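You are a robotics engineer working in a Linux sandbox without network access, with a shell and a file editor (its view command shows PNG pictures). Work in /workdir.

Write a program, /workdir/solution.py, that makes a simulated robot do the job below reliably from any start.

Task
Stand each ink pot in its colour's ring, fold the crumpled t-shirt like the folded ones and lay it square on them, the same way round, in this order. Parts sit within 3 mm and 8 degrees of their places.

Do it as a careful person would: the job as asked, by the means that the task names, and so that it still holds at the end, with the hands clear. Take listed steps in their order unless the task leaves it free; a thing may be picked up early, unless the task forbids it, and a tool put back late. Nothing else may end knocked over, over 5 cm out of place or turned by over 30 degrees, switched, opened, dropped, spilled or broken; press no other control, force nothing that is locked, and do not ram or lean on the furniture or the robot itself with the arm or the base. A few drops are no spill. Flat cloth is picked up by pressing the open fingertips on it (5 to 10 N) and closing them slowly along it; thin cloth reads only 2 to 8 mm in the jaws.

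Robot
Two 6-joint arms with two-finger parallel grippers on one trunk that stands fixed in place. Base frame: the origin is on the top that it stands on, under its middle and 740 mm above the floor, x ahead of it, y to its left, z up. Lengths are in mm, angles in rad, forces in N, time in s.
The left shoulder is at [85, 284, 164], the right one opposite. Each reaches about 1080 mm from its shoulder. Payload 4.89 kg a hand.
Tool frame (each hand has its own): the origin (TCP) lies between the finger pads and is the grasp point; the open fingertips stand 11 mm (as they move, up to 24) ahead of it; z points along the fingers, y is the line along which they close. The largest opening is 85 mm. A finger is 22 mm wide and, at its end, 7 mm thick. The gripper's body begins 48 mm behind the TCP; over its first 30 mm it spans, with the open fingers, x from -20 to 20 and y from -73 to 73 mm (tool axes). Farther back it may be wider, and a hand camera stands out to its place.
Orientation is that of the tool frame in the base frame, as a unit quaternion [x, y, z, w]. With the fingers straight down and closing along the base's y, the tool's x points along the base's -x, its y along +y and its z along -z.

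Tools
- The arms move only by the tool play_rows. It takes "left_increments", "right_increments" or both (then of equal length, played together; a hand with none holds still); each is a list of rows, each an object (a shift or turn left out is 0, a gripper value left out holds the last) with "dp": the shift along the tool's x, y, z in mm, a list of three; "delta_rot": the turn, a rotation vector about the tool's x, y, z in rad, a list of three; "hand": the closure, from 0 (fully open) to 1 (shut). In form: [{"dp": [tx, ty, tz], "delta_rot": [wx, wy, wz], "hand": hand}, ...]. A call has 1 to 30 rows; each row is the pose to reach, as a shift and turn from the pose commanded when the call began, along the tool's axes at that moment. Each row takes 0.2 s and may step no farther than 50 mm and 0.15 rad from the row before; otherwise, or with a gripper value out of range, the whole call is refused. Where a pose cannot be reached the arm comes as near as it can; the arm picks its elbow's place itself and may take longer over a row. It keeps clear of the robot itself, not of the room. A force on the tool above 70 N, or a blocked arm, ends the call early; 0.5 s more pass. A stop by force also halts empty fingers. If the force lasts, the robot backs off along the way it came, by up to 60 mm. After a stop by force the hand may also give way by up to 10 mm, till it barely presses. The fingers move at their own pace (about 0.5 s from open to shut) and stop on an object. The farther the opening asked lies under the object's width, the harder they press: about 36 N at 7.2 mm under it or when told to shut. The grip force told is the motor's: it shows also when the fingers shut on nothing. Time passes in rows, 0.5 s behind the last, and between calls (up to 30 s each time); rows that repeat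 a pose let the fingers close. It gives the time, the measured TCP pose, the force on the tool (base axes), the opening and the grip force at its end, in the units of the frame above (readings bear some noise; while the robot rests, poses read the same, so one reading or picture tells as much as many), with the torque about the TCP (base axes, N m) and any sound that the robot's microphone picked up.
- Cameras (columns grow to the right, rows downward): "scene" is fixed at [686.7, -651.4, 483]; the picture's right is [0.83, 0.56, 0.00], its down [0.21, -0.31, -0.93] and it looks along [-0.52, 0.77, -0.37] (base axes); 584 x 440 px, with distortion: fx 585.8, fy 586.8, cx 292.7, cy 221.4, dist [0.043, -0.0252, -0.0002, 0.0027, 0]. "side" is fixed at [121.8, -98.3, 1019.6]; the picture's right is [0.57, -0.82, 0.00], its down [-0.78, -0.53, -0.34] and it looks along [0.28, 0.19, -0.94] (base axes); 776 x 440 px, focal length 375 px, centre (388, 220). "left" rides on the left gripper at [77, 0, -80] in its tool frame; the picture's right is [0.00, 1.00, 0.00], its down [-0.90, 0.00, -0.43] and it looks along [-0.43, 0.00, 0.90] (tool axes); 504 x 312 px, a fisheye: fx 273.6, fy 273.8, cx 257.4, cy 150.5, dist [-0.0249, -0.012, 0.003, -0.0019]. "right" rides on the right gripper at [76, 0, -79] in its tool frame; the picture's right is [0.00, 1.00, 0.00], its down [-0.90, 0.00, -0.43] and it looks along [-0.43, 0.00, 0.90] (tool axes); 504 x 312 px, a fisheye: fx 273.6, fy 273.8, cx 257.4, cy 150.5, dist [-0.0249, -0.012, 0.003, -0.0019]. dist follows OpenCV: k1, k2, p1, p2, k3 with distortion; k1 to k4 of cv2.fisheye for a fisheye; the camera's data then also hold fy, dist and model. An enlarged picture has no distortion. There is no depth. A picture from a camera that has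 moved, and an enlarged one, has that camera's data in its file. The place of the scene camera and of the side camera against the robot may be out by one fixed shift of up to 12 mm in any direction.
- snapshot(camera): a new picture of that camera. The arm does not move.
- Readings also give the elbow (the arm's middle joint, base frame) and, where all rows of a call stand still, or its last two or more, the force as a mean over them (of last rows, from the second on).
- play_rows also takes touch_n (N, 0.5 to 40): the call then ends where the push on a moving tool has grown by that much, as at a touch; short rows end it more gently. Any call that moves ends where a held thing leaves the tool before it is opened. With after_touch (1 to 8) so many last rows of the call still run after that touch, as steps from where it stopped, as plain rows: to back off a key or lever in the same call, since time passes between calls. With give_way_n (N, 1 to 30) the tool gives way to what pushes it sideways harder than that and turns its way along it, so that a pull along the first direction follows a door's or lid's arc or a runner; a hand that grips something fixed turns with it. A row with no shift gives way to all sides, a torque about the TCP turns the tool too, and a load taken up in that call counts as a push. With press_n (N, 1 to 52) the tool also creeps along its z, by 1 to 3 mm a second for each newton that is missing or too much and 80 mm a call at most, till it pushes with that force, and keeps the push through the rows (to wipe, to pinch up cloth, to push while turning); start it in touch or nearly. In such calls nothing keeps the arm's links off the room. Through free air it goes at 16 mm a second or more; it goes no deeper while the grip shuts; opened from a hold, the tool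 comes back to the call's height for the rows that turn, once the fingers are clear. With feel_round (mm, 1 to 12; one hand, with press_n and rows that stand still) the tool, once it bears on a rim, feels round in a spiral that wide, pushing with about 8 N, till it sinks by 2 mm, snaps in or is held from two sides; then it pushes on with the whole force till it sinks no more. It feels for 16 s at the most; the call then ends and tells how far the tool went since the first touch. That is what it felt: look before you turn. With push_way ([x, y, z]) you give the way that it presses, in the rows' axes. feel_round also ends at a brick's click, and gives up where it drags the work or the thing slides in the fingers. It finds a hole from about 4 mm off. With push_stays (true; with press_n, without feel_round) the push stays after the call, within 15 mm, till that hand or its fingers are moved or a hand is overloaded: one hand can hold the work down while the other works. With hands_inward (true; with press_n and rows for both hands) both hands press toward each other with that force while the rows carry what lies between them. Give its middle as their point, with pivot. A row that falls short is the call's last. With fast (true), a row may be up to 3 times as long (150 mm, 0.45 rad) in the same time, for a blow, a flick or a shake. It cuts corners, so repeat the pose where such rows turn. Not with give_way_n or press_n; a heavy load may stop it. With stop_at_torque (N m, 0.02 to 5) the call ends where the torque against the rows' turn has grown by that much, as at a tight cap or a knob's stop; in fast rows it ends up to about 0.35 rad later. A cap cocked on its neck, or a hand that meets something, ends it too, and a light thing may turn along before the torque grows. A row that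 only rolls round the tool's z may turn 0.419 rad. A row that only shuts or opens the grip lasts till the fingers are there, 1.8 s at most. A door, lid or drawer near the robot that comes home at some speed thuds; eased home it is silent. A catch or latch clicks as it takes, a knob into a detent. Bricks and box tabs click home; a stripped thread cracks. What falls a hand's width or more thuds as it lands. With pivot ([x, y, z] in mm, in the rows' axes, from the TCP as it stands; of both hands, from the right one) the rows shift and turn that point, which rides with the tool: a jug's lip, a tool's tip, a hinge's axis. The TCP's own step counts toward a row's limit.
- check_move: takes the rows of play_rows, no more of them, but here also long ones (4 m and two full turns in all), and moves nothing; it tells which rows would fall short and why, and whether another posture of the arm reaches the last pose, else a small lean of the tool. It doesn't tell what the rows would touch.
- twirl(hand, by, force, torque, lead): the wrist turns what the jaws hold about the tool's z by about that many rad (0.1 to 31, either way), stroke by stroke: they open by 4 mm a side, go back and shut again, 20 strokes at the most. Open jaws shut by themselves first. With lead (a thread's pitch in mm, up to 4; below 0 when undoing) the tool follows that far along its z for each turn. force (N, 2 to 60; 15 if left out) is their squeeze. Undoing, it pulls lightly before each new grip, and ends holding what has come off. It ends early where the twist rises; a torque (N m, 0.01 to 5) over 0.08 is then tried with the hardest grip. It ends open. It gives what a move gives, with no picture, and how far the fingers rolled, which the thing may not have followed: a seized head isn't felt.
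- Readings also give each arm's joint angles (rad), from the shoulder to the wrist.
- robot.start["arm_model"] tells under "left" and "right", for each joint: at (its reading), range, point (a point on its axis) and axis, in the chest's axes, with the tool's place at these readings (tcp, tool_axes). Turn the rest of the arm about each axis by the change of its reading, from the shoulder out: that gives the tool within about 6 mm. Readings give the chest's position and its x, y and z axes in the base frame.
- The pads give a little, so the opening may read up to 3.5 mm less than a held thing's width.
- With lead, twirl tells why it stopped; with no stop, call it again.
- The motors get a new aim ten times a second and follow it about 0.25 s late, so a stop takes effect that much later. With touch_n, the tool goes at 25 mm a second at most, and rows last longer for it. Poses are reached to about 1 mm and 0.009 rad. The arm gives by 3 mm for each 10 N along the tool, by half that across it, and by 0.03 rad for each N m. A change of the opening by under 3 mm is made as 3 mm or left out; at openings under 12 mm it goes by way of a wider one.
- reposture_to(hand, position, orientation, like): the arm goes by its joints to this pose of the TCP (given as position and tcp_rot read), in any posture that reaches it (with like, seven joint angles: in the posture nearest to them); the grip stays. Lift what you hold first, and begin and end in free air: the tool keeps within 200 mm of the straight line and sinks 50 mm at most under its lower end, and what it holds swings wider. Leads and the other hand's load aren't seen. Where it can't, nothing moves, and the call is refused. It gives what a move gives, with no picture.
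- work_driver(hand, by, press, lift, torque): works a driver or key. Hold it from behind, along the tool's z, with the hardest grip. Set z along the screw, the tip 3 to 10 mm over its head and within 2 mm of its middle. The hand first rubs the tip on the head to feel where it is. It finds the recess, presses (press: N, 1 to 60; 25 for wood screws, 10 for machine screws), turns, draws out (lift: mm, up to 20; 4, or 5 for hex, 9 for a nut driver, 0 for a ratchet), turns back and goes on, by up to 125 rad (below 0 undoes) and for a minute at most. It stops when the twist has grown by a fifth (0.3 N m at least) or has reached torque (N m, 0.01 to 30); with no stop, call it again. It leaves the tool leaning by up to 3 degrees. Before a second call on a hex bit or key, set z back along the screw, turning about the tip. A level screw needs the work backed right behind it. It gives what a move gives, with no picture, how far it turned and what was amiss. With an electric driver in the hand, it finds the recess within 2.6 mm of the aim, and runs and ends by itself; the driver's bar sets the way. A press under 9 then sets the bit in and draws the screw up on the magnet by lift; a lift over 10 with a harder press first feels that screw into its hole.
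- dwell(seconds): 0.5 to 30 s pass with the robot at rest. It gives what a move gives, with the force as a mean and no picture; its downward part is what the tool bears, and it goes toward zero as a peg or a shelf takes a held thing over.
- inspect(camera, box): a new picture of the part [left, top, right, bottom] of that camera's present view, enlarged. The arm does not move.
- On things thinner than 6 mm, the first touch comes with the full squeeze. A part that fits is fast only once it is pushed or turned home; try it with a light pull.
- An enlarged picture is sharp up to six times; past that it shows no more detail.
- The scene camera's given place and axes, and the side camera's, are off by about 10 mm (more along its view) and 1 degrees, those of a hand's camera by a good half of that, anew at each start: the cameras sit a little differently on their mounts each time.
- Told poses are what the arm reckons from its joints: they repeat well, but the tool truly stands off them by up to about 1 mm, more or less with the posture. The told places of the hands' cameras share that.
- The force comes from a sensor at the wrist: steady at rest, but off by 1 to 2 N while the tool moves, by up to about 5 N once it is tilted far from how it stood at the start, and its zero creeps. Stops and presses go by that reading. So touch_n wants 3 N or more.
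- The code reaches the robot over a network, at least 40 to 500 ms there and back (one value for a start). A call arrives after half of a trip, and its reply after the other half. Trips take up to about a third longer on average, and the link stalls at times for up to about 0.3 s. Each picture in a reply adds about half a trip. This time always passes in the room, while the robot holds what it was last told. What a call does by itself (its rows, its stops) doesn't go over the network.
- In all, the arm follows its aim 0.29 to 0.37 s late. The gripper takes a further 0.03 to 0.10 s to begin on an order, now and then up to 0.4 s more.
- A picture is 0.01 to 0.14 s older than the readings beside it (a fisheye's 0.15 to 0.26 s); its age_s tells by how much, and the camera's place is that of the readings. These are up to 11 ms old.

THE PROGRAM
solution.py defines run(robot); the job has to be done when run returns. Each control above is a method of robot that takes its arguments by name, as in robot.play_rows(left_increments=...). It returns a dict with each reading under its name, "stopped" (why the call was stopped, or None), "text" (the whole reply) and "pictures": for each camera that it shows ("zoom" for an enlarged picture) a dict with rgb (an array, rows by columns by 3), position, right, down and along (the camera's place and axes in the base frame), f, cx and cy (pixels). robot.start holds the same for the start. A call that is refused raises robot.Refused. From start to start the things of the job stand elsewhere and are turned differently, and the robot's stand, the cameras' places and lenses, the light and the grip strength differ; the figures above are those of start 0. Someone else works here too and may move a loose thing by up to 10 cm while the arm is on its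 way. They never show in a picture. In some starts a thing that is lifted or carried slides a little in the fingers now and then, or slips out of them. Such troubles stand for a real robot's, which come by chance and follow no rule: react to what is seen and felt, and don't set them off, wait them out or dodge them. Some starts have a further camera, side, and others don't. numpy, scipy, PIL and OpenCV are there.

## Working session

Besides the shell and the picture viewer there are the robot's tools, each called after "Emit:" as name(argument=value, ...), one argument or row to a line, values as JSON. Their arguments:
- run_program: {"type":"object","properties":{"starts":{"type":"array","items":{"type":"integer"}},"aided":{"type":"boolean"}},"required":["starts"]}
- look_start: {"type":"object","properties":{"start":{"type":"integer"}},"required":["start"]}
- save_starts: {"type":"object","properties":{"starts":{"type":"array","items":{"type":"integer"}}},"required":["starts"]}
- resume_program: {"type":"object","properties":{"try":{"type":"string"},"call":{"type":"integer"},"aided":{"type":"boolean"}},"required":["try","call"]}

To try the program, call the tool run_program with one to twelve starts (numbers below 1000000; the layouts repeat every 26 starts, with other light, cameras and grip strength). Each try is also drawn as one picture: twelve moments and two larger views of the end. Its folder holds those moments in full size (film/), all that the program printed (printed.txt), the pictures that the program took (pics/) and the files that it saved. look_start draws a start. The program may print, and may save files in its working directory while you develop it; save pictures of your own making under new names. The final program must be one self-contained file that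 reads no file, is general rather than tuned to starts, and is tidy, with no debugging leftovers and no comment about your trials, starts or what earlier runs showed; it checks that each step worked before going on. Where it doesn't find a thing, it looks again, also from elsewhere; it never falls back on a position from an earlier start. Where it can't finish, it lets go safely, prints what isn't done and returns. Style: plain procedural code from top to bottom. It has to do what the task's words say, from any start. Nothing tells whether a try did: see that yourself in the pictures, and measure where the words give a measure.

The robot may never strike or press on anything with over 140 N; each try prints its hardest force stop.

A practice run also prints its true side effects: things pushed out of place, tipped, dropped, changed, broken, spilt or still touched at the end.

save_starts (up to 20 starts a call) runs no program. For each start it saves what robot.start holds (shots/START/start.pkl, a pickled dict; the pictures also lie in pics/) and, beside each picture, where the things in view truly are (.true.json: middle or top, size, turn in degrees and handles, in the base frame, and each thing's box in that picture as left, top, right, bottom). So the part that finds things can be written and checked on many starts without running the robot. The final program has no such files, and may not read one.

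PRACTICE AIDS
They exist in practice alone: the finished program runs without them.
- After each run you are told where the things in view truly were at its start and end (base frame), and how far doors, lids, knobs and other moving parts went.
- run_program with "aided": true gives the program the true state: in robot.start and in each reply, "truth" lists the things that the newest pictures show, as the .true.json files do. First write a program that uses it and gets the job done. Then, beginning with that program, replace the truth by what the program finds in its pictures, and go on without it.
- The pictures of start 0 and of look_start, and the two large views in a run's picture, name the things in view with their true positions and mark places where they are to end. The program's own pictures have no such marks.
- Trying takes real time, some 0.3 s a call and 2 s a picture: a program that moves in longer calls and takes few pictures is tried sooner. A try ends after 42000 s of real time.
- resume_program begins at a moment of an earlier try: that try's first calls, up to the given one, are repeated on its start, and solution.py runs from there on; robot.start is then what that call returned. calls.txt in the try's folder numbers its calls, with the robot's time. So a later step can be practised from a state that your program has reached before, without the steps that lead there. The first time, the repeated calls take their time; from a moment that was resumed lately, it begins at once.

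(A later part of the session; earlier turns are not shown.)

```bash
cd /workdir; for s in 6 17 23; do echo == $s; sed -n '/^colours/,/^POTS/p' runs/030_start$s/log.txt | grep "^pot \|^ring\|touch_n.*stopped\|feel\|held thing\|in ring" | grep -v "pot plan" | cut -c1-150 | sed "s/stopped in row.*force on.*//; s/'push_way.*}//" ; done
```

```text
== 6
pot 3 [433.1, 43.5] truth [-0.1, -0.5]
pot 3 [433.4, 43.7] truth [-0.4, -0.7]
ring 3 [430.3, -175.1] expected [430.6, -175.1]
  #26 t=67.6 real=255 rows=3  r:[431, -176, 86] e=9 F=[-1.4, 2.0, 9.7] w=0.0 stopped in row 3 (right hand): the held thing left the tool; the commande
  #27 t=69.0 real=263 rows=7 {'touch_n': 6} r:[431, -176, 86] e=47 F=[0.7, 0.3, 1.4] w=0.0 
pot 2 [492.8, -64.6] truth [0.2, 0.6]
pot 2 [492.5, -64.6] truth [0.5, 0.6]
ring 2 [377.0, -174.6] expected [376.6, -174.6]
  #52 t=113.8 real=446 rows=6 {'touch_n': 6} r:[377, -174, 47] e=8 F=[0.9, -0.5, 1.9] w=32.0 
pot 4 [522.8, 12.9] truth [0.2, 0.1]
pot 4 [522.8, 13.0] truth [0.2, -0.0]
ring 4 [484.8, -174.6] expected [484.6, -175.6]
  #63 t=133.9 real=530 rows=5 {'touch_n': 6} r:[485, -175, 47] e=8 F=[0.1, -0.9, 1.7] w=32.0 
pot 0 [181.0, -20.6] truth [1.0, -0.4]
pot 0 [180.8, -20.5] truth [1.2, -0.5]
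ring 0 [268.0, -174.6] expected [268.6, -173.6]
  #74 t=158.5 real=636 rows=6 {'touch_n': 6} l:[269, -174, 48] e=9 F=[-0.5, 0.5, 2.8] w=32.0 
pot 1 [181.8, -75.8] truth [1.2, -0.2]
pot 1 [181.5, -75.8] truth [1.5, -0.2]
ring 1 [322.3, -174.7] expected [322.6, -174.1]
  #85 t=179.2 real=729 rows=6 {'touch_n': 6} l:[322, -175, 47] e=8 F=[-0.3, 0.2, 1.1] w=31.6 
  in ring? 99.8 [1.8, 2.8] 40.0
  in ring? 100.0 [-1.3, 0.8] 93.3
  in ring? 100.0 [-0.6, 0.9] 76.7
  in ring? 74.6 [3.9, -6.0] 55.0
  in ring? 100.0 [-2.0, 0.6] 90.0
  in ring? 83.6 [3.3, -1.2] 88.3
  in ring? 99.8 [2.2, -1.7] 100.0
  in ring? 99.8 [2.5, -0.9] 88.3
  in ring? 76.1 [-4.7, -5.9] 56.7
  in ring? 100.0 [1.5, -1.1] 63.3
  in ring? 99.2 [3.4, 2.8] 75.0
  in ring? 100.0 [-0.8, 0.9] 88.3
  in ring? 100.0 [0.9, 5.2] 68.3
  in ring? 76.3 [3.9, -5.3] 51.7
  in ring? 100.0 [-1.7, 0.8] 91.7
  in ring? 82.5 [3.5, -1.1] 88.3
  in ring? 99.8 [2.4, -1.7] 96.7
  in ring? 99.8 [2.7, -0.8] 93.3
  in ring? 76.1 [-4.7, -5.7] 56.7
  in ring? 100.0 [1.7, -1.1] 65.0
== 17
pot 1 [192.8, -176.8] truth [0.2, -0.2]
pot 1 [193.5, -176.4] truth [-0.5, -0.6]
ring 1 [322.1, -174.2] expected [323.2, -175.0]
  #27 t=60.6 real=232 rows=6 {'touch_n': 6} l:[322, -174, 50] e=11 F=[-0.4, 0.1, 0.7] w=32.0 
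pot 0 [351.8, 0.8] truth [1.2, -0.8]
pot 0 [351.5, 0.8] truth [1.5, -0.8]
ring 0 [268.0, -173.3] expected [269.2, -175.6]
  #38 t=78.2 real=313 rows=6 {'touch_n': 6} l:[268, -174, 59] e=20 F=[0.1, -0.1, -1.1] w=31.7 
  #39 t=96.5 real=421 rows=3 {'press_n': 10, 'feel_round': 7,  l:[266, -180, 47] e=13 F=[5.8, -0.7, 8.1] w=31.7  
pot 2 [263.9, 7.3] truth [-0.9, -0.3]
pot 2 [263.6, 7.4] truth [-0.6, -0.4]
ring 2 [377.7, -179.9] expected [377.2, -174.5]
  #50 t=120.4 real=517 rows=6 {'touch_n': 6} r:[378, -180, 47] e=8 F=[0.9, 0.1, 0.7] w=32.0 
pot 3 [404.5, -102.9] truth [-0.5, -1.1]
pot 3 [404.7, -102.6] truth [-0.7, -1.4]
ring 3 [431.5, -180.2] expected [431.2, -174.0]
  #61 t=138.7 real=596 rows=5 {'touch_n': 6} r:[432, -180, 60] e=21 F=[0.0, -0.5, 0.3] w=31.7 
  #62 t=157.0 real=716 rows=3 {'press_n': 10, 'feel_round': 7,  r:[432, -186, 47] e=14 F=[7.1, 0.1, 6.2] w=31.7  
pot 4 [462.3, -57.5] truth [-1.3, -0.5]
pot 4 [462.5, -57.5] truth [-1.5, -0.5]
ring 4 [490.3, -179.2] expected [485.2, -173.5]
ring 4 [485.5, -186.5] expected [485.3, -185.9]
  #77 t=185.4 real=861 rows=5 {'touch_n': 6} r:[486, -187, 46] e=8 F=[-0.2, 0.0, 1.4] w=31.7 
  in ring? 85.0 [2.1, 1.7] 66.7
  in ring? 100.0 [2.1, 2.1] 90.0
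  in ring? 100.0 [1.3, 2.6] 88.3
  in ring? 100.0 [0.4, 1.9] 90.0
  in ring? 100.0 [0.1, 2.9] 63.3
== 23
pot 4 [97.2, -191.0] truth [-1.2, 2.0]
pot 4 [96.6, -190.9] truth [-0.6, 1.9]
ring 4 [485.7, -275.3] expected [485.4, -275.9]
  #31 t=74.2 real=292 rows=6 {'touch_n': 6} l:[486, -276, 47] e=8 F=[1.2, -0.9, 1.5] w=31.6 
pot 2 [269.9, -68.3] truth [-0.9, 0.3]
pot 2 [269.6, -68.3] truth [-0.6, 0.3]
ring 2 [376.4, -275.9] expected [377.4, -275.8]
  #42 t=93.9 real=377 rows=5 {'touch_n': 6} r:[377, -276, 47] e=8 F=[0.6, 0.4, 0.9] w=31.9 
pot 3 [386.6, -39.7] truth [-0.6, 0.7]
pot 3 [386.5, -39.5] truth [-0.5, 0.5]
ring 3 [430.4, -276.2] expected [431.4, -275.8]
  #53 t=112.1 real=455 rows=5 {'touch_n': 6} r:[431, -277, 60] e=21 F=[0.1, 0.1, -0.5] w=31.6 
  #54 t=130.4 real=562 rows=3 {'press_n': 10, 'feel_round': 7,  r:[437, -277, 47] e=14 F=[-1.8, 6.5, 7.3] w=31.6  
pot 0 [407.2, -168.7] truth [-0.2, 1.7]
pot 0 [407.5, -168.2] truth [-0.5, 1.2]
ring 0 [274.6, -272.5] expected [269.4, -275.7]
  #65 t=152.5 real=654 rows=5 {'touch_n': 6} l:[274, -273, 59] e=20 F=[0.2, -0.7, -0.1] w=31.9 
  #66 t=170.7 real=772 rows=3 {'press_n': 10, 'feel_round': 7,  l:[274, -279, 47] e=14 F=[7.3, -0.7, 7.3] w=31.9  
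pot 1 [497.9, -120.9] truth [0.1, 0.9]
pot 1 [498.4, -121.0] truth [-0.4, 1.0]
ring 1 [330.2, -280.2] expected [323.4, -275.8]
  #77 t=191.8 real=866 rows=5 {'touch_n': 6} l:[330, -281, 46] e=7 F=[0.0, -0.8, 1.6] w=31.9 
  in ring? 71.5 [6.5, -3.8] 85.0
  in ring? 89.4 [6.5, -4.5] 80.0
  in ring? 98.1 [6.5, -5.5] 85.0
  in ring? 97.5 [6.5, -8.1] 73.3
  in ring? 100.0 [4.8, -6.6] 78.3
  in ring? 53.4 [6.1, -4.4] 73.3
  in ring? 80.0 [6.3, -6.9] 83.3
  in ring? 84.2 [5.7, -8.0] 70.0
  in ring? 77.1 [5.8, -8.3] 88.3
  in ring? 74.6 [4.7, -9.7] 76.7
  in ring? 72.8 [6.4, -2.5] 80.0
  in ring? 90.4 [5.7, -3.3] 75.0
  in ring? 98.1 [6.1, -4.2] 95.0
  in ring? 98.5 [6.0, -6.5] 75.0
  in ring? 100.0 [4.1, -5.3] 73.3
  in ring? 52.8 [5.8, -5.9] 66.7
  in ring? 78.8 [5.7, -6.9] 73.3
  in ring? 85.2 [5.3, -8.6] 70.0
  in ring? 75.3 [5.3, -9.1] 95.0
  in ring? 71.9 [3.9, -10.4] 73.3
```

```bash
cd /workdir; for s in 0 6 17; do echo == $s; sed -n '/^POTS/,$p' runs/030_start$s/log.txt | grep -v "   frame\|pic my\|TRUTH\|round" | cut -c1-210 | tail -32; done
```

```text
== 0
POTS MISSING 0
   travel room 70.6
  #93 t=187.7 real=803 rows=8  l:[402, 647, 281] e=1 F=[0.4, 0.6, -0.5] w=85.3 r:[428, -728, 261] e=1 F=[-0.2, -0.5, 0.4] w=85.3  
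look left 0.0 [364.2, 100.0]
pile [362.7, 615.9, 0.9] [217.1, 181.2] scoops [-0.9, 10.0] votes x10 -22.8
   travel room 46.1
  #95 t=192.1 real=820 rows=11  l:[351, 181, 309] e=1 F=[-0.2, 1.3, -0.2] w=85.3 r:[428, -729, 261] e=1 F=[-0.6, 0.3, 0.6] w=85.3  
look left 0.0 [417.0, 100.0]
BEST [374.1, [355.0, 110.0, 90.0]] of 216
BEST [184.2, [355.0, 65.0, 90.0]] of 1308
KEPT at call 96
plan 64.9 {'right': [[288, 312, 27, 27, 14], [158, 185, 35, -15, 0]], 'left': [[383, 108, 27, -19, 2], [558, 185, 36, 0, 0]]}
      why left 43 {}
      why right 43 {}
      why arms 25.3 12
   travel room -29.7
      why left 68 {}
      why right 68 {}
      why arms -29.7 43
GAVE UP the arms have no room to get where they have to
== 6
KEPT at call 112
plan 43.9 {'left': [[258, 291, 27, -28, -12], [523, 484, 36, 0, 0]], 'right': [[337, 80, 25, 0, 0], [453, 84, 36, 0, 0]]}
      why left 39 {}
      why right 39 {}
      why arms 41.9 25
   travel room 48.9
  #113 t=254.9 real=1031 rows=28  l:[258, 289, 76] e=2 F=[0.1, -1.5, 0.9] w=48.4 r:[340, 79, 70] e=6 F=[0.3, -0.1, -0.4] w=48.4  
   moved? 0.0 of 5411.2
  #115 t=258.5 real=1119 rows=5  l:[259, 292, 29] e=1 F=[0.1, -3.0, 4.9] w=4.4 r:[338, 81, 28] e=2 F=[0.4, 0.1, 6.1] w=4.8  
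  #116 t=263.5 real=1370 rows=19  l:[516, 484, 402] e=2 F=[-1.0, -2.6, 0.5] w=4.4 r:[441, 88, 398] e=4 F=[0.7, 2.0, 0.0] w=4.4  
  #118 t=267.0 real=1509 rows=8 {'fast': True} l:[524, 486, 37] e=2 F=[-0.9, -2.9, 0.5] w=4.4 r:[452, 84, 37] e=1 F=[0.2, 2.1, 1.1] w=4.4  
  #119 t=268.6 real=1556 rows=1  l:[525, 485, 37] e=1 F=[-0.8, 0.4, 0.2] w=44.4 r:[452, 84, 36] e=0 F=[0.0, -0.4, 0.9] w=44.4  
  #120 t=269.9 real=1588 rows=1  l:[525, 486, 71] e=1 F=[-0.2, 0.2, -0.4] w=44.4 r:[452, 83, 71] e=0 F=[0.2, 0.1, -0.4] w=44.4  
   travel room 64.3
  #121 t=276.7 real=1621 rows=28  l:[417, 297, 438] e=2 F=[-0.1, -0.5, 0.0] w=85.2 r:[427, -728, 262] e=2 F=[0.3, 0.5, -0.3] w=44.4  
look left 0.7 [967.8, 97.2]
plan 86.3 {'left': [[277, 482, 27, -5, -19], [93, 106, 39, -32, 7]], 'right': [[206, 204, 26, 2, 10], [286, -72, 37, 9, 11]]}
      why left 47 {}
      why right 47 {}
      why arms 21.6 5
   travel room 20.8
  #123 t=284.0 real=1653 rows=25  l:[276, 482, 77] e=1 F=[0.5, -1.1, 1.5] w=34.4 r:[205, 202, 74] e=3 F=[0.7, -0.1, 0.5] w=34.4  
   moved? 2616.8 of 10755.0
  #125 t=287.6 real=1715 rows=5  l:[277, 482, 28] e=1 F=[0.7, -1.4, 2.7] w=3.2 r:[206, 204, 28] e=0 F=[0.0, -0.4, 3.7] w=3.2  
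  #126 t=289.4 real=1768 rows=47  l:[284, 480, 112] e=367 F=[0.7, -1.6, 0.9] w=3.2 r:[212, 203, 99] e=500 F=[0.1, 0.1, 0.2] w=3.2  
  TEXT time_s: 289.4 | left_position: [283.6, 479.8, 112.2] | left_tcp_rot: [0.781, 0.598, -0.165, 0.069] | left_force: [0.7, -1.6, 0.9] | left_torque: [0.21, 0.06, -0.05] | left_width: 3.2 | left_finger_force:
  #127 t=290.8 real=1812 rows=1  l:[284, 480, 110] e=0 F=[-0.1, -1.2, 0.7] w=3.2  
  #128 t=292.1 real=1854 rows=1  r:[212, 203, 99] e=0 F=[0.0, 0.0, 0.1] w=3.2  
  #129 t=293.9 real=1900 rows=1  l:[284, 480, 110] e=0 F=[-0.1, -0.9, 0.8] w=38.0 r:[212, 203, 99] e=0 F=[-0.1, -0.3, 0.1] w=38.0  
  #130 t=295.3 real=1906 rows=1  l:[284, 480, 120] e=25 F=[0.2, -1.4, 0.7] w=38.0 r:[211, 203, 109] e=25 F=[0.5, -0.4, 0.6] w=38.0  
  TEXT time_s: 295.3 | left_position: [283.6, 479.9, 120.3] | left_tcp_rot: [0.782, 0.598, -0.164, 0.069] | left_force: [0.2, -1.4, 0.7] | left_torque: [0.19, 0.01, -0.02] | left_width: 38.0 | left_finger_force
GAVE UP lay
== 17
POTS MISSING 0
   travel room 67.7
  #81 t=195.9 real=901 rows=18  l:[397, 639, 281] e=0 F=[0.4, 0.4, -0.9] w=85.1 r:[426, -729, 259] e=2 F=[0.8, -0.3, -0.2] w=85.1  
look left 0.0 [365.3, 100.0]
pile [364.3, 615.3, 0.9] [217.1, 181.0] scoops [-0.9, 9.6] votes x10 -22.2
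   travel room 93.5
  #83 t=200.0 real=918 rows=12  l:[356, 168, 296] e=0 F=[-1.7, 0.7, -0.8] w=85.1 r:[428, -728, 260] e=0 F=[0.4, 0.3, -0.1] w=85.1  
look left 10.0 [426.0, 100.0]
BEST [425.0, [325.0, 140.0, 30.0]] of 192
BEST [201.3, [370.0, 290.0, -10.0]] of 1147
KEPT at call 84
plan 62.8 {'left': [[247, 342, 25, -29, -28], [523, 469, 36, 0, 0]], 'right': [[389, 166, 24, 0, 0], [453, 69, 36, 0, 0]]}
      why left 40 {}
      why right 40 {}
      why arms 42.0 26
   travel room 37.3
  #85 t=221.9 real=1004 rows=23  l:[247, 340, 75] e=2 F=[1.2, 0.7, -0.7] w=48.3 r:[394, 165, 72] e=5 F=[0.3, 0.0, 0.2] w=48.3  
   moved? 0.0 of 4428.0
  #87 t=225.0 real=1079 rows=5  l:[247, 343, 27] e=1 F=[1.4, 0.5, 1.2] w=4.8 r:[390, 166, 27] e=1 F=[0.4, 1.0, 2.1] w=5.1  
  #88 t=227.6 real=1199 rows=20  l:[234, 371, 133] e=405 F=[1.5, 0.5, -1.3] w=4.8 r:[424, 152, 147] e=266 F=[0.0, 0.1, -0.3] w=5.1  
  TEXT time_s: 227.6 | left_position: [234.5, 370.7, 132.8] | left_tcp_rot: [-0.342, 0.859, -0.141, -0.353] | left_force: [1.5, 0.5, -1.3] | left_torque: [-0.12, 0.16, -0.06] | left_width: 4.8 | left_finger_for
  #90 t=229.3 real=1279 rows=1  l:[235, 370, 110] e=1 F=[0.8, 0.6, -0.4] w=4.8  
  #91 t=230.4 real=1330 rows=1  r:[424, 152, 110] e=0 F=[0.2, -0.9, 0.5] w=5.1  
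  #92 t=231.7 real=1380 rows=1  l:[235, 370, 110] e=0 F=[1.0, 0.5, -0.5] w=37.6 r:[424, 151, 109] e=1 F=[0.6, -0.2, 0.6] w=38.1  
  #93 t=232.9 real=1393 rows=1  l:[235, 370, 132] e=13 F=[1.0, 0.7, -1.6] w=37.6 r:[424, 151, 145] e=1 F=[0.4, -0.7, 0.2] w=38.1  
  TEXT time_s: 232.9 | left_position: [235.0, 369.9, 131.6] | left_tcp_rot: [-0.343, 0.859, -0.141, -0.352] | left_force: [1.0, 0.7, -1.6] | left_torque: [-0.2, 0.25, -0.06] | left_width: 37.6 | left_finger_for
GAVE UP swing
```

```bash
cd /workdir; ls; ls src dev runs | head -120; wc -l src/*.py
```

```text
__pycache__
dev
pics
queue
runs
shots
solution.py
src
src_old
start0
view
dev:
b1.py
base0.py
brief.sh
build.sh
cam0.py
devlib.py
devlib_old.py
e1.py
e2.py
e3.py
env.py
fake.py
fake_old.py
fl.sh
g1.py
heap.npy
kin.py
kin0.py
m.py
mont.py
o.py
opt1.py
plan0.py
show.sh
strip.py
t1.py
t2.py
t_mask.py
tops.py
x1.py
x2.py
x3.py
x4.py
x5.py

runs:
003_start0
004_start0
005_start12
005_start2
005_start3
005_start9
006_start0
006_start10
006_start13
006_start17
006_start18
006_start19
006_start20
006_start26
006_start4
006_start6
006_start7
006_start8
007_start1
008_start1
009_start1
010_start1
011_start1
012_start1
013_start1
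014_start1
015_start1
016_start1
017_start1
018_start1
019_start105
019_start27
019_start53
019_start79
020_start1
021_start1
022_start1
023_start1
024_start1
025_start1
026_start1
027_start0
027_start1
028_start0
028_start2
028_start9
029_start0
029_start1
029_start2
029_start22
029_start3
029_start4
029_start8
029_start9
030_start0
030_start17
030_start23
030_start6

src:
00_head.py
10_motion.py
20_arm.py
25_plan.py
30_see.py
40_room.py
50_pots.py
60_cloth.py
70_tracks.py
80_shirt.py
90_run.py
    5 src/00_head.py
  131 src/10_motion.py
   84 src/20_arm.py
  183 src/25_plan.py
  181 src/30_see.py
  115 src/40_room.py
  300 src/50_pots.py
  154 src/60_cloth.py
  140 src/70_tracks.py
  139 src/80_shirt.py
   17 src/90_run.py
 1449 total
```

```bash
cd /workdir; cat src/00_head.py src/10_motion.py src/20_arm.py src/25_plan.py
```

```text
import cv2
import numpy as np
from scipy import ndimage, optimize
from scipy.spatial.transform import Rotation


# ---------------------------------------------------------------- poses and motion

HANDS = ('left', 'right')
UP = np.array([0., 0., 1.])
OPENING = 85.                        # mm between the pads when fully open
TIP = 24.                            # shut fingertips stand this far ahead of the TCP
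STATE = {}                           # the robot, its last readings, and what has been found out about the room


class GiveUp(Exception):
    """The job cannot go on."""


def unit(v):
    v = np.asarray(v, float)
    return v / max(np.linalg.norm(v), 1e-9)


def distance(a, b):
    """Distance as seen from above."""
    return float(np.hypot(a[0] - b[0], a[1] - b[1]))


def heading(v):
    return np.degrees(np.arctan2(v[1], v[0]))


def direction(degrees):
    return np.stack([np.cos(np.radians(degrees)), np.sin(np.radians(degrees))], -1)


def wrap(degrees):
    return (degrees + 180) % 360 - 180


def at(xy, z):
    return np.array([xy[0], xy[1], z], float)


def frame(origin, angle):
    """A flat frame: u runs along the heading `angle`, v to its left."""
    return np.r_[np.asarray(origin, float)[:2], angle]


def place(F, u, v, z=0.):
    u, v, z = np.broadcast_arrays(u, v, z)
    c, s = direction(F[2])
    return np.stack([F[0] + c * u - s * v, F[1] + s * u + c * v, z], -1).astype(float)


def local(F, points):
    c, s = direction(F[2])
    return (np.asarray(points, float)[..., :2] - F[:2]) @ np.array([[c, -s], [s, c]])


def spin(axis, degrees):
    return Rotation.from_rotvec(np.radians(degrees) * unit(axis)).as_matrix()


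def down(yaw, pitch=0., roll=0.):
    """Fingers down, the camera on the side opposite to `yaw`; pitch swings the fingers toward `yaw`, roll to its left."""
    return spin(UP, yaw) @ spin([0, 1, 0], -pitch) @ spin([1, 0, 0], roll) @ np.diag([-1., 1., -1.])


def angle_between(R1, R2):
    return float(np.arccos(np.clip((np.trace(R1.T @ R2) - 1) / 2, -1, 1)))


def between(a, b, t):
    turn = Rotation.from_matrix(a[1].T @ b[1]).as_rotvec()
    return a[0] + t * (b[0] - a[0]), a[1] @ Rotation.from_rotvec(t * turn).as_matrix()


def raised(pose_, height):
    return pose_[0] + height * UP, pose_[1]


def pose(hand):
    reading = STATE['reading']
    return np.array(reading[hand + '_position'], float), Rotation.from_quat(reading[hand + '_tcp_rot']).as_matrix()


def width(hand):
    return STATE['reading'][hand + '_width']


def play(paths, openings=None, **options):
    """Play rows (hand -> poses), with the jaws going to `openings` (hand -> mm, or a list with one entry a row).
    Returns why the hands did not get to the last row, or None."""
    count = len(next(iter(paths.values())))
    for first in range(0, count, 30):
        arguments = {}
        for hand, path in paths.items():
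            p0, R0 = pose(hand)
            gaps = (openings or {}).get(hand)
            rows = []
            for (p, R), gap in list(zip(path, gaps if isinstance(gaps, list) else [gaps] * count))[first:first + 30]:
                rows.append({'dp': (R0.T @ (p - p0)).tolist(), 'delta_rot': Rotation.from_matrix(R0.T @ R).as_rotvec().tolist()})
                if gap is not None:
                    rows[-1]['hand'] = float(np.clip(1 - gap / OPENING, 0, 1))
            arguments[hand + '_increments'] = rows
        STATE['reading'] = STATE['robot'].play_rows(**arguments, **options)
        log_call(paths, first, options)  # DEV
        if STATE['reading']['stopped']:
            return STATE['reading']['stopped']
        ends = [(pose(hand), path[:first + 30][-1]) for hand, path in paths.items()]
        if 'press_n' not in options and any(np.linalg.norm(a[0] - b[0]) > 10 or angle_between(a[1], b[1]) > 0.08 for a, b in ends):
            return 'the arm fell short'
    return None


def rows_through(routes, starts, step=48., turn=0.145):
    """Rows through waypoints (hand -> equally many poses), the hands in time with each other. step: mm a row, or one value a waypoint."""
    paths, now = {hand: [] for hand in routes}, dict(starts)
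    for k, length in enumerate(np.broadcast_to(step, len(next(iter(routes.values()))))):
        count = int(np.ceil(max(max(np.linalg.norm(route[k][0] - now[hand][0]) / length, angle_between(now[hand][1], route[k][1]) / turn, 1)
                                for hand, route in routes.items())))
        for hand, route in routes.items():
            paths[hand] += [between(now[hand], route[k], (i + 1) / count) for i in range(count)]
            now[hand] = route[k]
    return paths


def move(routes, step=48., openings=None, **options):
    starts = {hand: pose(hand) for hand in routes}
    return play(rows_through(routes, starts, step, 0.43 if options.get('fast') else 0.145), openings, **options)


def jaws(hands, opening):
    return move({hand: [pose(hand)] for hand in hands}, openings={hand: opening for hand in hands})


# ---------------------------------------------------------------- the arms' shape, and room for it

FOOT = {'left': np.array([60., 420., 164.]), 'right': np.array([60., -420., 164.])}     # where an arm's first two axes meet
UPPER_ARM, FOREARM, WRIST_SIDE, WRIST, TOOL = 425., 392., 133.5, 100., 242.
HAND_BALLS = np.array([[0, 0, -195, 46], [0, 0, -150, 40], [0, 0, -110, 36], [0, 25, -65, 29], [0, -25, -65, 29],
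                       [83, 0, -92, 20], [-55, 0, -115, 20], [0, 0, -15, 20]], float)      # x, y, z, radius in tool axes
TRUNK_BALLS = np.array([[0, 0, 25, 55], [0, 0, 75, 48], [25, 0, 118, 40], [-80, 0, 118, 40]]
                       + [[-15 - 0.17 * (z - 130), 0, z, 32] for z in range(150, 900, 50)], float)
ARM_RADII = np.r_[76, 68, 72, 72, 62, 62, [52] * 4, [46] * 4, [50] * 3, 52, HAND_BALLS[:, 3]]


def arm_balls(hand, p, R):
    """Balls (x, y, z, radius) that cover the arm with its tool at each of these poses, and the room left in its joints (mm)."""
    p, R = np.reshape(p, (-1, 3)), np.reshape(R, (-1, 3, 3))
    base = FOOT[hand] + 0 * p
    side = -1. if hand == 'left' else 1.
    wrist = p - TOOL * R[:, :, 2]
    x, y, _ = (wrist - base).T
    radius = np.hypot(x, y)
    swing = np.arctan2(y, x) - side * np.arcsin(WRIST_SIDE / np.maximum(radius, WRIST_SIDE + 1))
    out = np.c_[np.cos(swing), np.sin(swing), 0 * swing]
    across = side * np.cross(UP, out)
    link = side * np.cross(R[:, :, 2], across)
    bend = np.linalg.norm(link, axis=1)
    link /= np.maximum(bend, 1e-6)[:, None]
    forearm_end = wrist - WRIST_SIDE * across - WRIST * link
    h, v = ((forearm_end - base) * out).sum(1), (forearm_end - base)[:, 2]
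    span = np.hypot(h, v)
    lift = np.arctan2(v, h) + np.arccos(np.clip((UPPER_ARM ** 2 + span ** 2 - FOREARM ** 2) / (2 * UPPER_ARM * span), -1, 1))
    upper = UPPER_ARM * (np.cos(lift)[:, None] * out + np.sin(lift)[:, None] * UP)
    roll = np.arctan2((R[:, :, 1] * link).sum(1), -(R[:, :, 0] * link).sum(1))
    room = np.min([3 * (UPPER_ARM + FOREARM - 2 - span), span - 150, radius - WRIST_SIDE - 40,
                   300 * (2.95 - abs(roll)), 300 * (bend - 0.3)], axis=0)
    elbow, shoulder = base + upper, base + 138 * across
    centres = [base - 100 * UP, base, shoulder, elbow + 140 * across, elbow + 65 * across, elbow]
    centres += [shoulder + t * upper for t in (0.2, 0.4, 0.6, 0.8)]
    centres += [elbow + t * (forearm_end - elbow) for t in (0.2, 0.4, 0.6, 0.8)]
    centres += [forearm_end + t * across for t in (-10, 65, WRIST_SIDE)] + [wrist]
    centres += [p + R @ ball[:3] for ball in HAND_BALLS]
    return np.dstack([np.stack(centres, 1), np.tile(ARM_RADII, (len(p), 1))]), room


def gap_between(a, b):
    """Least gap between two sets of balls, over any leading axes."""
    a, b = a.astype(np.float32), b.astype(np.float32)
    square = (a[..., :3] ** 2).sum(-1)[..., :, None] + (b[..., :3] ** 2).sum(-1)[..., None, :] - 2 * a[..., :3] @ np.swapaxes(b[..., :3], -1, -2)
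    return (np.sqrt(np.maximum(square, 0)) - a[..., :, None, 3] - b[..., None, :, 3]).min((-1, -2))


def outside(points, F, half):
    """How far points lie outside the rectangle with these half sides, as seen from above."""
    return np.linalg.norm(np.maximum(abs(local(F, points)) - half, 0), axis=-1)


def arm_room(hand, p, R):
    """The arm's balls at each pose, and its least room there: in its joints, to the table, walls, trunk, itself and what stands about."""
    balls, room = arm_balls(hand, p, R)
    moving = balls[:, 2:]
    rooms = [room, (moving[:, :-1, 2] - moving[:, :-1, 3]).min(1) + 5, gap_between(balls[:, 15:], balls[:, [0, 1, 2, 6, 7, 8, 9]]),
             gap_between(moving, TRUNK_BALLS)]
    rooms += [(limit - moving[..., :2] @ normal - moving[..., 3]).min(1) for normal, limit in STATE['walls']]
    rooms += [(np.hypot(outside(moving, F, half), np.maximum(moving[..., 2] - top, 0)) - moving[..., 3]).min(1) + 5 for F, half, top in STATE['blocks']]
    return balls, np.min(rooms, axis=0)


def clearance(hand, *poses):
    return float(arm_room(hand, [p for p, _ in poses], [R for _, R in poses])[1].min())


def room_along(paths):
    """Least room while the hands play these rows together; a hand without rows stands still."""
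    arms = {hand: arm_room(hand, *zip(*paths.get(hand, [pose(hand)]))) for hand in HANDS}
    return float(min(gap_between(arms['left'][0], arms['right'][0]).min(), *(arms[hand][1].min() for hand in paths)))


def other_hand(hand):
    return 'right' if hand == 'left' else 'left'


def outward(hand, p):
    """Heading from the arm's foot to p."""
    return heading(np.asarray(p)[:2] - FOOT[hand][:2])


# ---------------------------------------------------------------- paths that leave room

ROOM = 24.                           # mm of clearance that counts as ample
TIGHT = -8.                          # and the least that will do: the balls are larger than the arm


def tilt_to(z):
    """The shortest turn from fingers-down to fingers along z."""
    return spin(np.cross(-UP, z), np.degrees(np.arccos(np.clip(-z[2], -1, 1))))


def swing_of(hand, wrist):
    """Heading of the arm's plane, and the wrist's bearing and distance from the arm's foot."""
    bearing, radius = outward(hand, wrist), max(distance(wrist, FOOT[hand]), WRIST_SIDE + 1)
    return bearing + (1 if hand == 'left' else -1) * np.degrees(np.arcsin(WRIST_SIDE / radius)), bearing, radius


def arc(hand, a, b):
    """Closely spaced poses from a to b that go round the arm's foot and never wind the wrist through its stop."""
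    ends = []
    for p, R in (a, b):
        swing, bearing, radius = swing_of(hand, p - TOOL * R[:, 2])
        ends.append(np.r_[bearing, radius, p[2], wrap(heading(-(tilt_to(R[:, 2]).T @ R)[:, 0]) - swing), R[:, 2]])
    poses = []
    for t in np.linspace(0, 1, 17)[1:-1]:
        bearing, radius, z, twist, *along = ends[0] + t * (ends[1] - ends[0])
        wrist, along = at(FOOT[hand][:2] + radius * direction(bearing), 0), unit(along)
        poses.append((at(wrist + TOOL * along, z), tilt_to(along) @ down(swing_of(hand, wrist)[0] + twist)))
    return poses + [b]


def spaced(poses, count=None):
    """Rows along a chain of poses, as few as the row limits allow or `count` of them."""
    cost = [max(np.linalg.norm(b[0] - a[0]) / 47, angle_between(a[1], b[1]) / 0.14, 1e-6) for a, b in zip(poses, poses[1:])]
    marks = np.r_[0, np.cumsum(cost)]
    rows = []
    for mark in np.linspace(0, marks[-1], (count or int(np.ceil(marks[-1]))) + 1)[1:]:
        k = min(np.searchsorted(marks, mark, 'right'), len(cost)) - 1
        rows.append(between(poses[k], poses[k + 1], (mark - marks[k]) / cost[k]))
    return rows


def chain_to(hand, start, goal, floor):
    """Poses from start to goal: straight up to `floor`, across, and straight down."""
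    up, over = [(at(p, max(p[2], floor)), R) for p, R in (start, goal)]
    return [start, up] + arc(hand, up, over) + [goal]


def rest_pose(hand):
    """Out of the way, on the arm's own side."""
    rests = [(at(FOOT[hand][:2] + 480 * direction(bearing), 260), down(bearing)) for bearing in np.arange(40, -40, -10) * (1 if hand == 'left' else -1)]
    return rests[np.argmax(np.minimum(arm_room(hand, *zip(*rests))[1], 2 * ROOM))]


def room_alone(hand, p, R):
    """The arm's least room at each pose while the other arm rests."""
    balls, room = arm_room(hand, p, R)
    return np.minimum(room, gap_between(balls, arm_balls(other_hand(hand), *rest_pose(other_hand(hand)))[0]))


def orders_of_travel(goals, floor):
    """Ways to reach the goals, the plainest first. Each is a list of stages: the goals of that stage, and the height to keep."""
    for height in (floor, floor + 120):
        yield [(goals, height)]
        for first in HANDS if len(goals) == 2 else ():
            yield [({hand: goals[hand]}, height) for hand in (first, other_hand(first))]
    for height in (floor, floor + 150):
        for first in HANDS:
            second = other_hand(first)
            yield [({hand: goal}, height) for hand, goal in ((first, rest_pose(first)), (second, goals.get(second)), (first, goals.get(first))) if goal]
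        yield [({hand: rest_pose(hand) for hand in HANDS}, height), (goals, height)]


def plan_travel(goals, floor, wanted):
    best = -1e9, None
    for stages in orders_of_travel(goals, floor):
        where, paths = {hand: pose(hand) for hand in HANDS}, {hand: [] for hand in HANDS}
        for targets, height in stages:
            chains = {hand: chain_to(hand, where[hand], goal, height) for hand, goal in targets.items()}
            count = max(len(spaced(chain)) for chain in chains.values())
            for hand in HANDS:
                paths[hand] += spaced(chains[hand], count) if hand in chains else [where[hand]] * count
            where.update(targets)
        paths = {hand: paths[hand] for hand in HANDS if any(hand in targets for targets, _ in stages)}
        room = room_along(paths)
        if room > best[0] + 3:
            best = room, paths
        if room >= min(wanted, room_along({hand: path[:1] + path[-1:] for hand, path in paths.items()}) - 3):
            break
    log('   travel room', best[0]); best[0] < 5 and why_room(best[1])  # DEV
    if best[0] < min(TIGHT, room_along({hand: [pose(hand)] for hand in goals}) - 5):
        raise GiveUp('the arms have no room to get where they have to')
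    return best[1]


def travel(goals, floor=120., openings=None):
    """Bring the hands to their goals (hand -> pose) through free air. Returns None, or why the call was stopped."""
    for attempt in range(3):
        paths = plan_travel(goals, floor + 40 * attempt, ROOM * (1 + attempt))
        count = len(next(iter(paths.values())))
        late = {hand: [None] * min(2, count - 1) + [gap] * count for hand, gap in (openings or {}).items()}
        why = play(paths, late)
        if why is None or STATE['reading']['stopped']:
            return why
        if attempt == 1:
            play(plan_travel({hand: rest_pose(hand) for hand in HANDS}, floor, ROOM))
    raise GiveUp('the arms cannot get where they have to')


def travel_alone(hand, goal, floor=120., opening=None):
    """One hand goes to its goal while the other makes way."""
    return travel({hand: goal, other_hand(hand): rest_pose(other_hand(hand))}, floor, None if opening is None else {hand: opening})


def tip_pose(tip, R):
    """The pose at which the lowest edge of the shut fingertips is as high as `tip`, and their middle is over it."""
    return np.asarray(tip, float) - TIP * R[..., 2] + UP * 11 * abs(R[..., 2, :1]), R


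TILTS = np.array([(pitch, roll) for roll in (0, 15, -15, 30, -30, 45, -45) for pitch in (0, 10, -10, 20, -20, 32, -32, 45, -45, 58, -58)])
TILTED = np.array([down(0, *tilt) for tilt in TILTS])


def crowding(room):
    return np.maximum(ROOM - room, 0) ** 2 / 4


def leanings(hand, track, turn, keep):
    """For each waypoint the likeliest tilts of this hand: their costs, numbers, positions, rotations and arm balls."""
    frames = []
    for n, (x, y, z, closing) in enumerate(track):
        # On the table both fingertips must touch, and near it an opening finger must not dig in.
        count = 11 if n == 0 else 55 if n == len(track) - 1 or z < 20 else len(TILTS)
        p, R = tip_pose([x, y, z], spin(UP, closing + turn) @ TILTED[:count])
        balls, room = arm_room(hand, p, R)
        if n in (0, len(track) - 1):
            room = np.minimum(room, arm_room(hand, p + 80 * UP, R)[1] + 10)       # the hand comes and goes from above
        cost = np.hypot(*TILTS[:count].T) ** 2 / (50 if n == 0 else 150 if n == len(track) - 1 else 600) + crowding(room)
        best = np.argsort(cost)[:keep]
        if room.max() < -15:
            return None
        frames.append((cost[best], best, p[best], R[best], balls[best]))
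    return frames


def lean_together(first, second):
    """The smoothest run of tilts for both hands that keeps the arms apart: its cost, and each hand's poses."""
    totals = []
    for n, (a, b) in enumerate(zip(first, second)):
        total = a[0][:, None] + b[0][None] + crowding(gap_between(a[4][:, None, 2:], b[4][None, :, 2:]))
        if n:
            total = total + ((totals[-1][:, None] + change(first, n)[:, :, None]).min(0)[:, :, None] + change(second, n)).min(1)
        totals.append(total)
    picks = [np.unravel_index(totals[-1].argmin(), totals[-1].shape)]
    for n in range(len(totals) - 1, 0, -1):
        before = totals[n - 1] + change(first, n)[:, picks[0][0], None] + change(second, n)[None, :, picks[0][1]]
        picks.insert(0, np.unravel_index(before.argmin(), before.shape))
    return totals[-1].min(), [[(f[2][pick[k]], f[3][pick[k]]) for f, pick in zip(frames, picks)] for k, frames in enumerate((first, second))]


def change(frames, n):
    """Cost of going from each tilt at the waypoint before n to each tilt at n."""
    length = np.linalg.norm(frames[n][2].mean(0) - frames[n - 1][2].mean(0))
    return ((TILTS[frames[n - 1][1]][:, None] - TILTS[frames[n][1]][None]) ** 2).sum(2) / (30 + length)


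def plan_grips(tracks, keep=24, limit=1e9):
    """Which hand follows which of two tracks, and how it leans on the way. A track's waypoints are x, y, z of the fingertips and the
    heading along which the fingers close; the first is where they pinch. Returns a cost and hand -> poses, or None."""
    best = limit, None
    for hands in (HANDS, HANDS[::-1]):
        options = []
        for hand, track in zip(hands, tracks):
            options.append([frames for frames in (leanings(hand, track, turn, keep) for turn in (90, -90)) if frames] if all(options) else [])
        for first in options[0]:
            for second in options[1]:
                if sum(f[0][0] for f in first + second) < best[0]:
                    cost, poses = lean_together(first, second)
                    if cost < best[0]:
                        best = cost, dict(zip(hands, poses))
    return best
```

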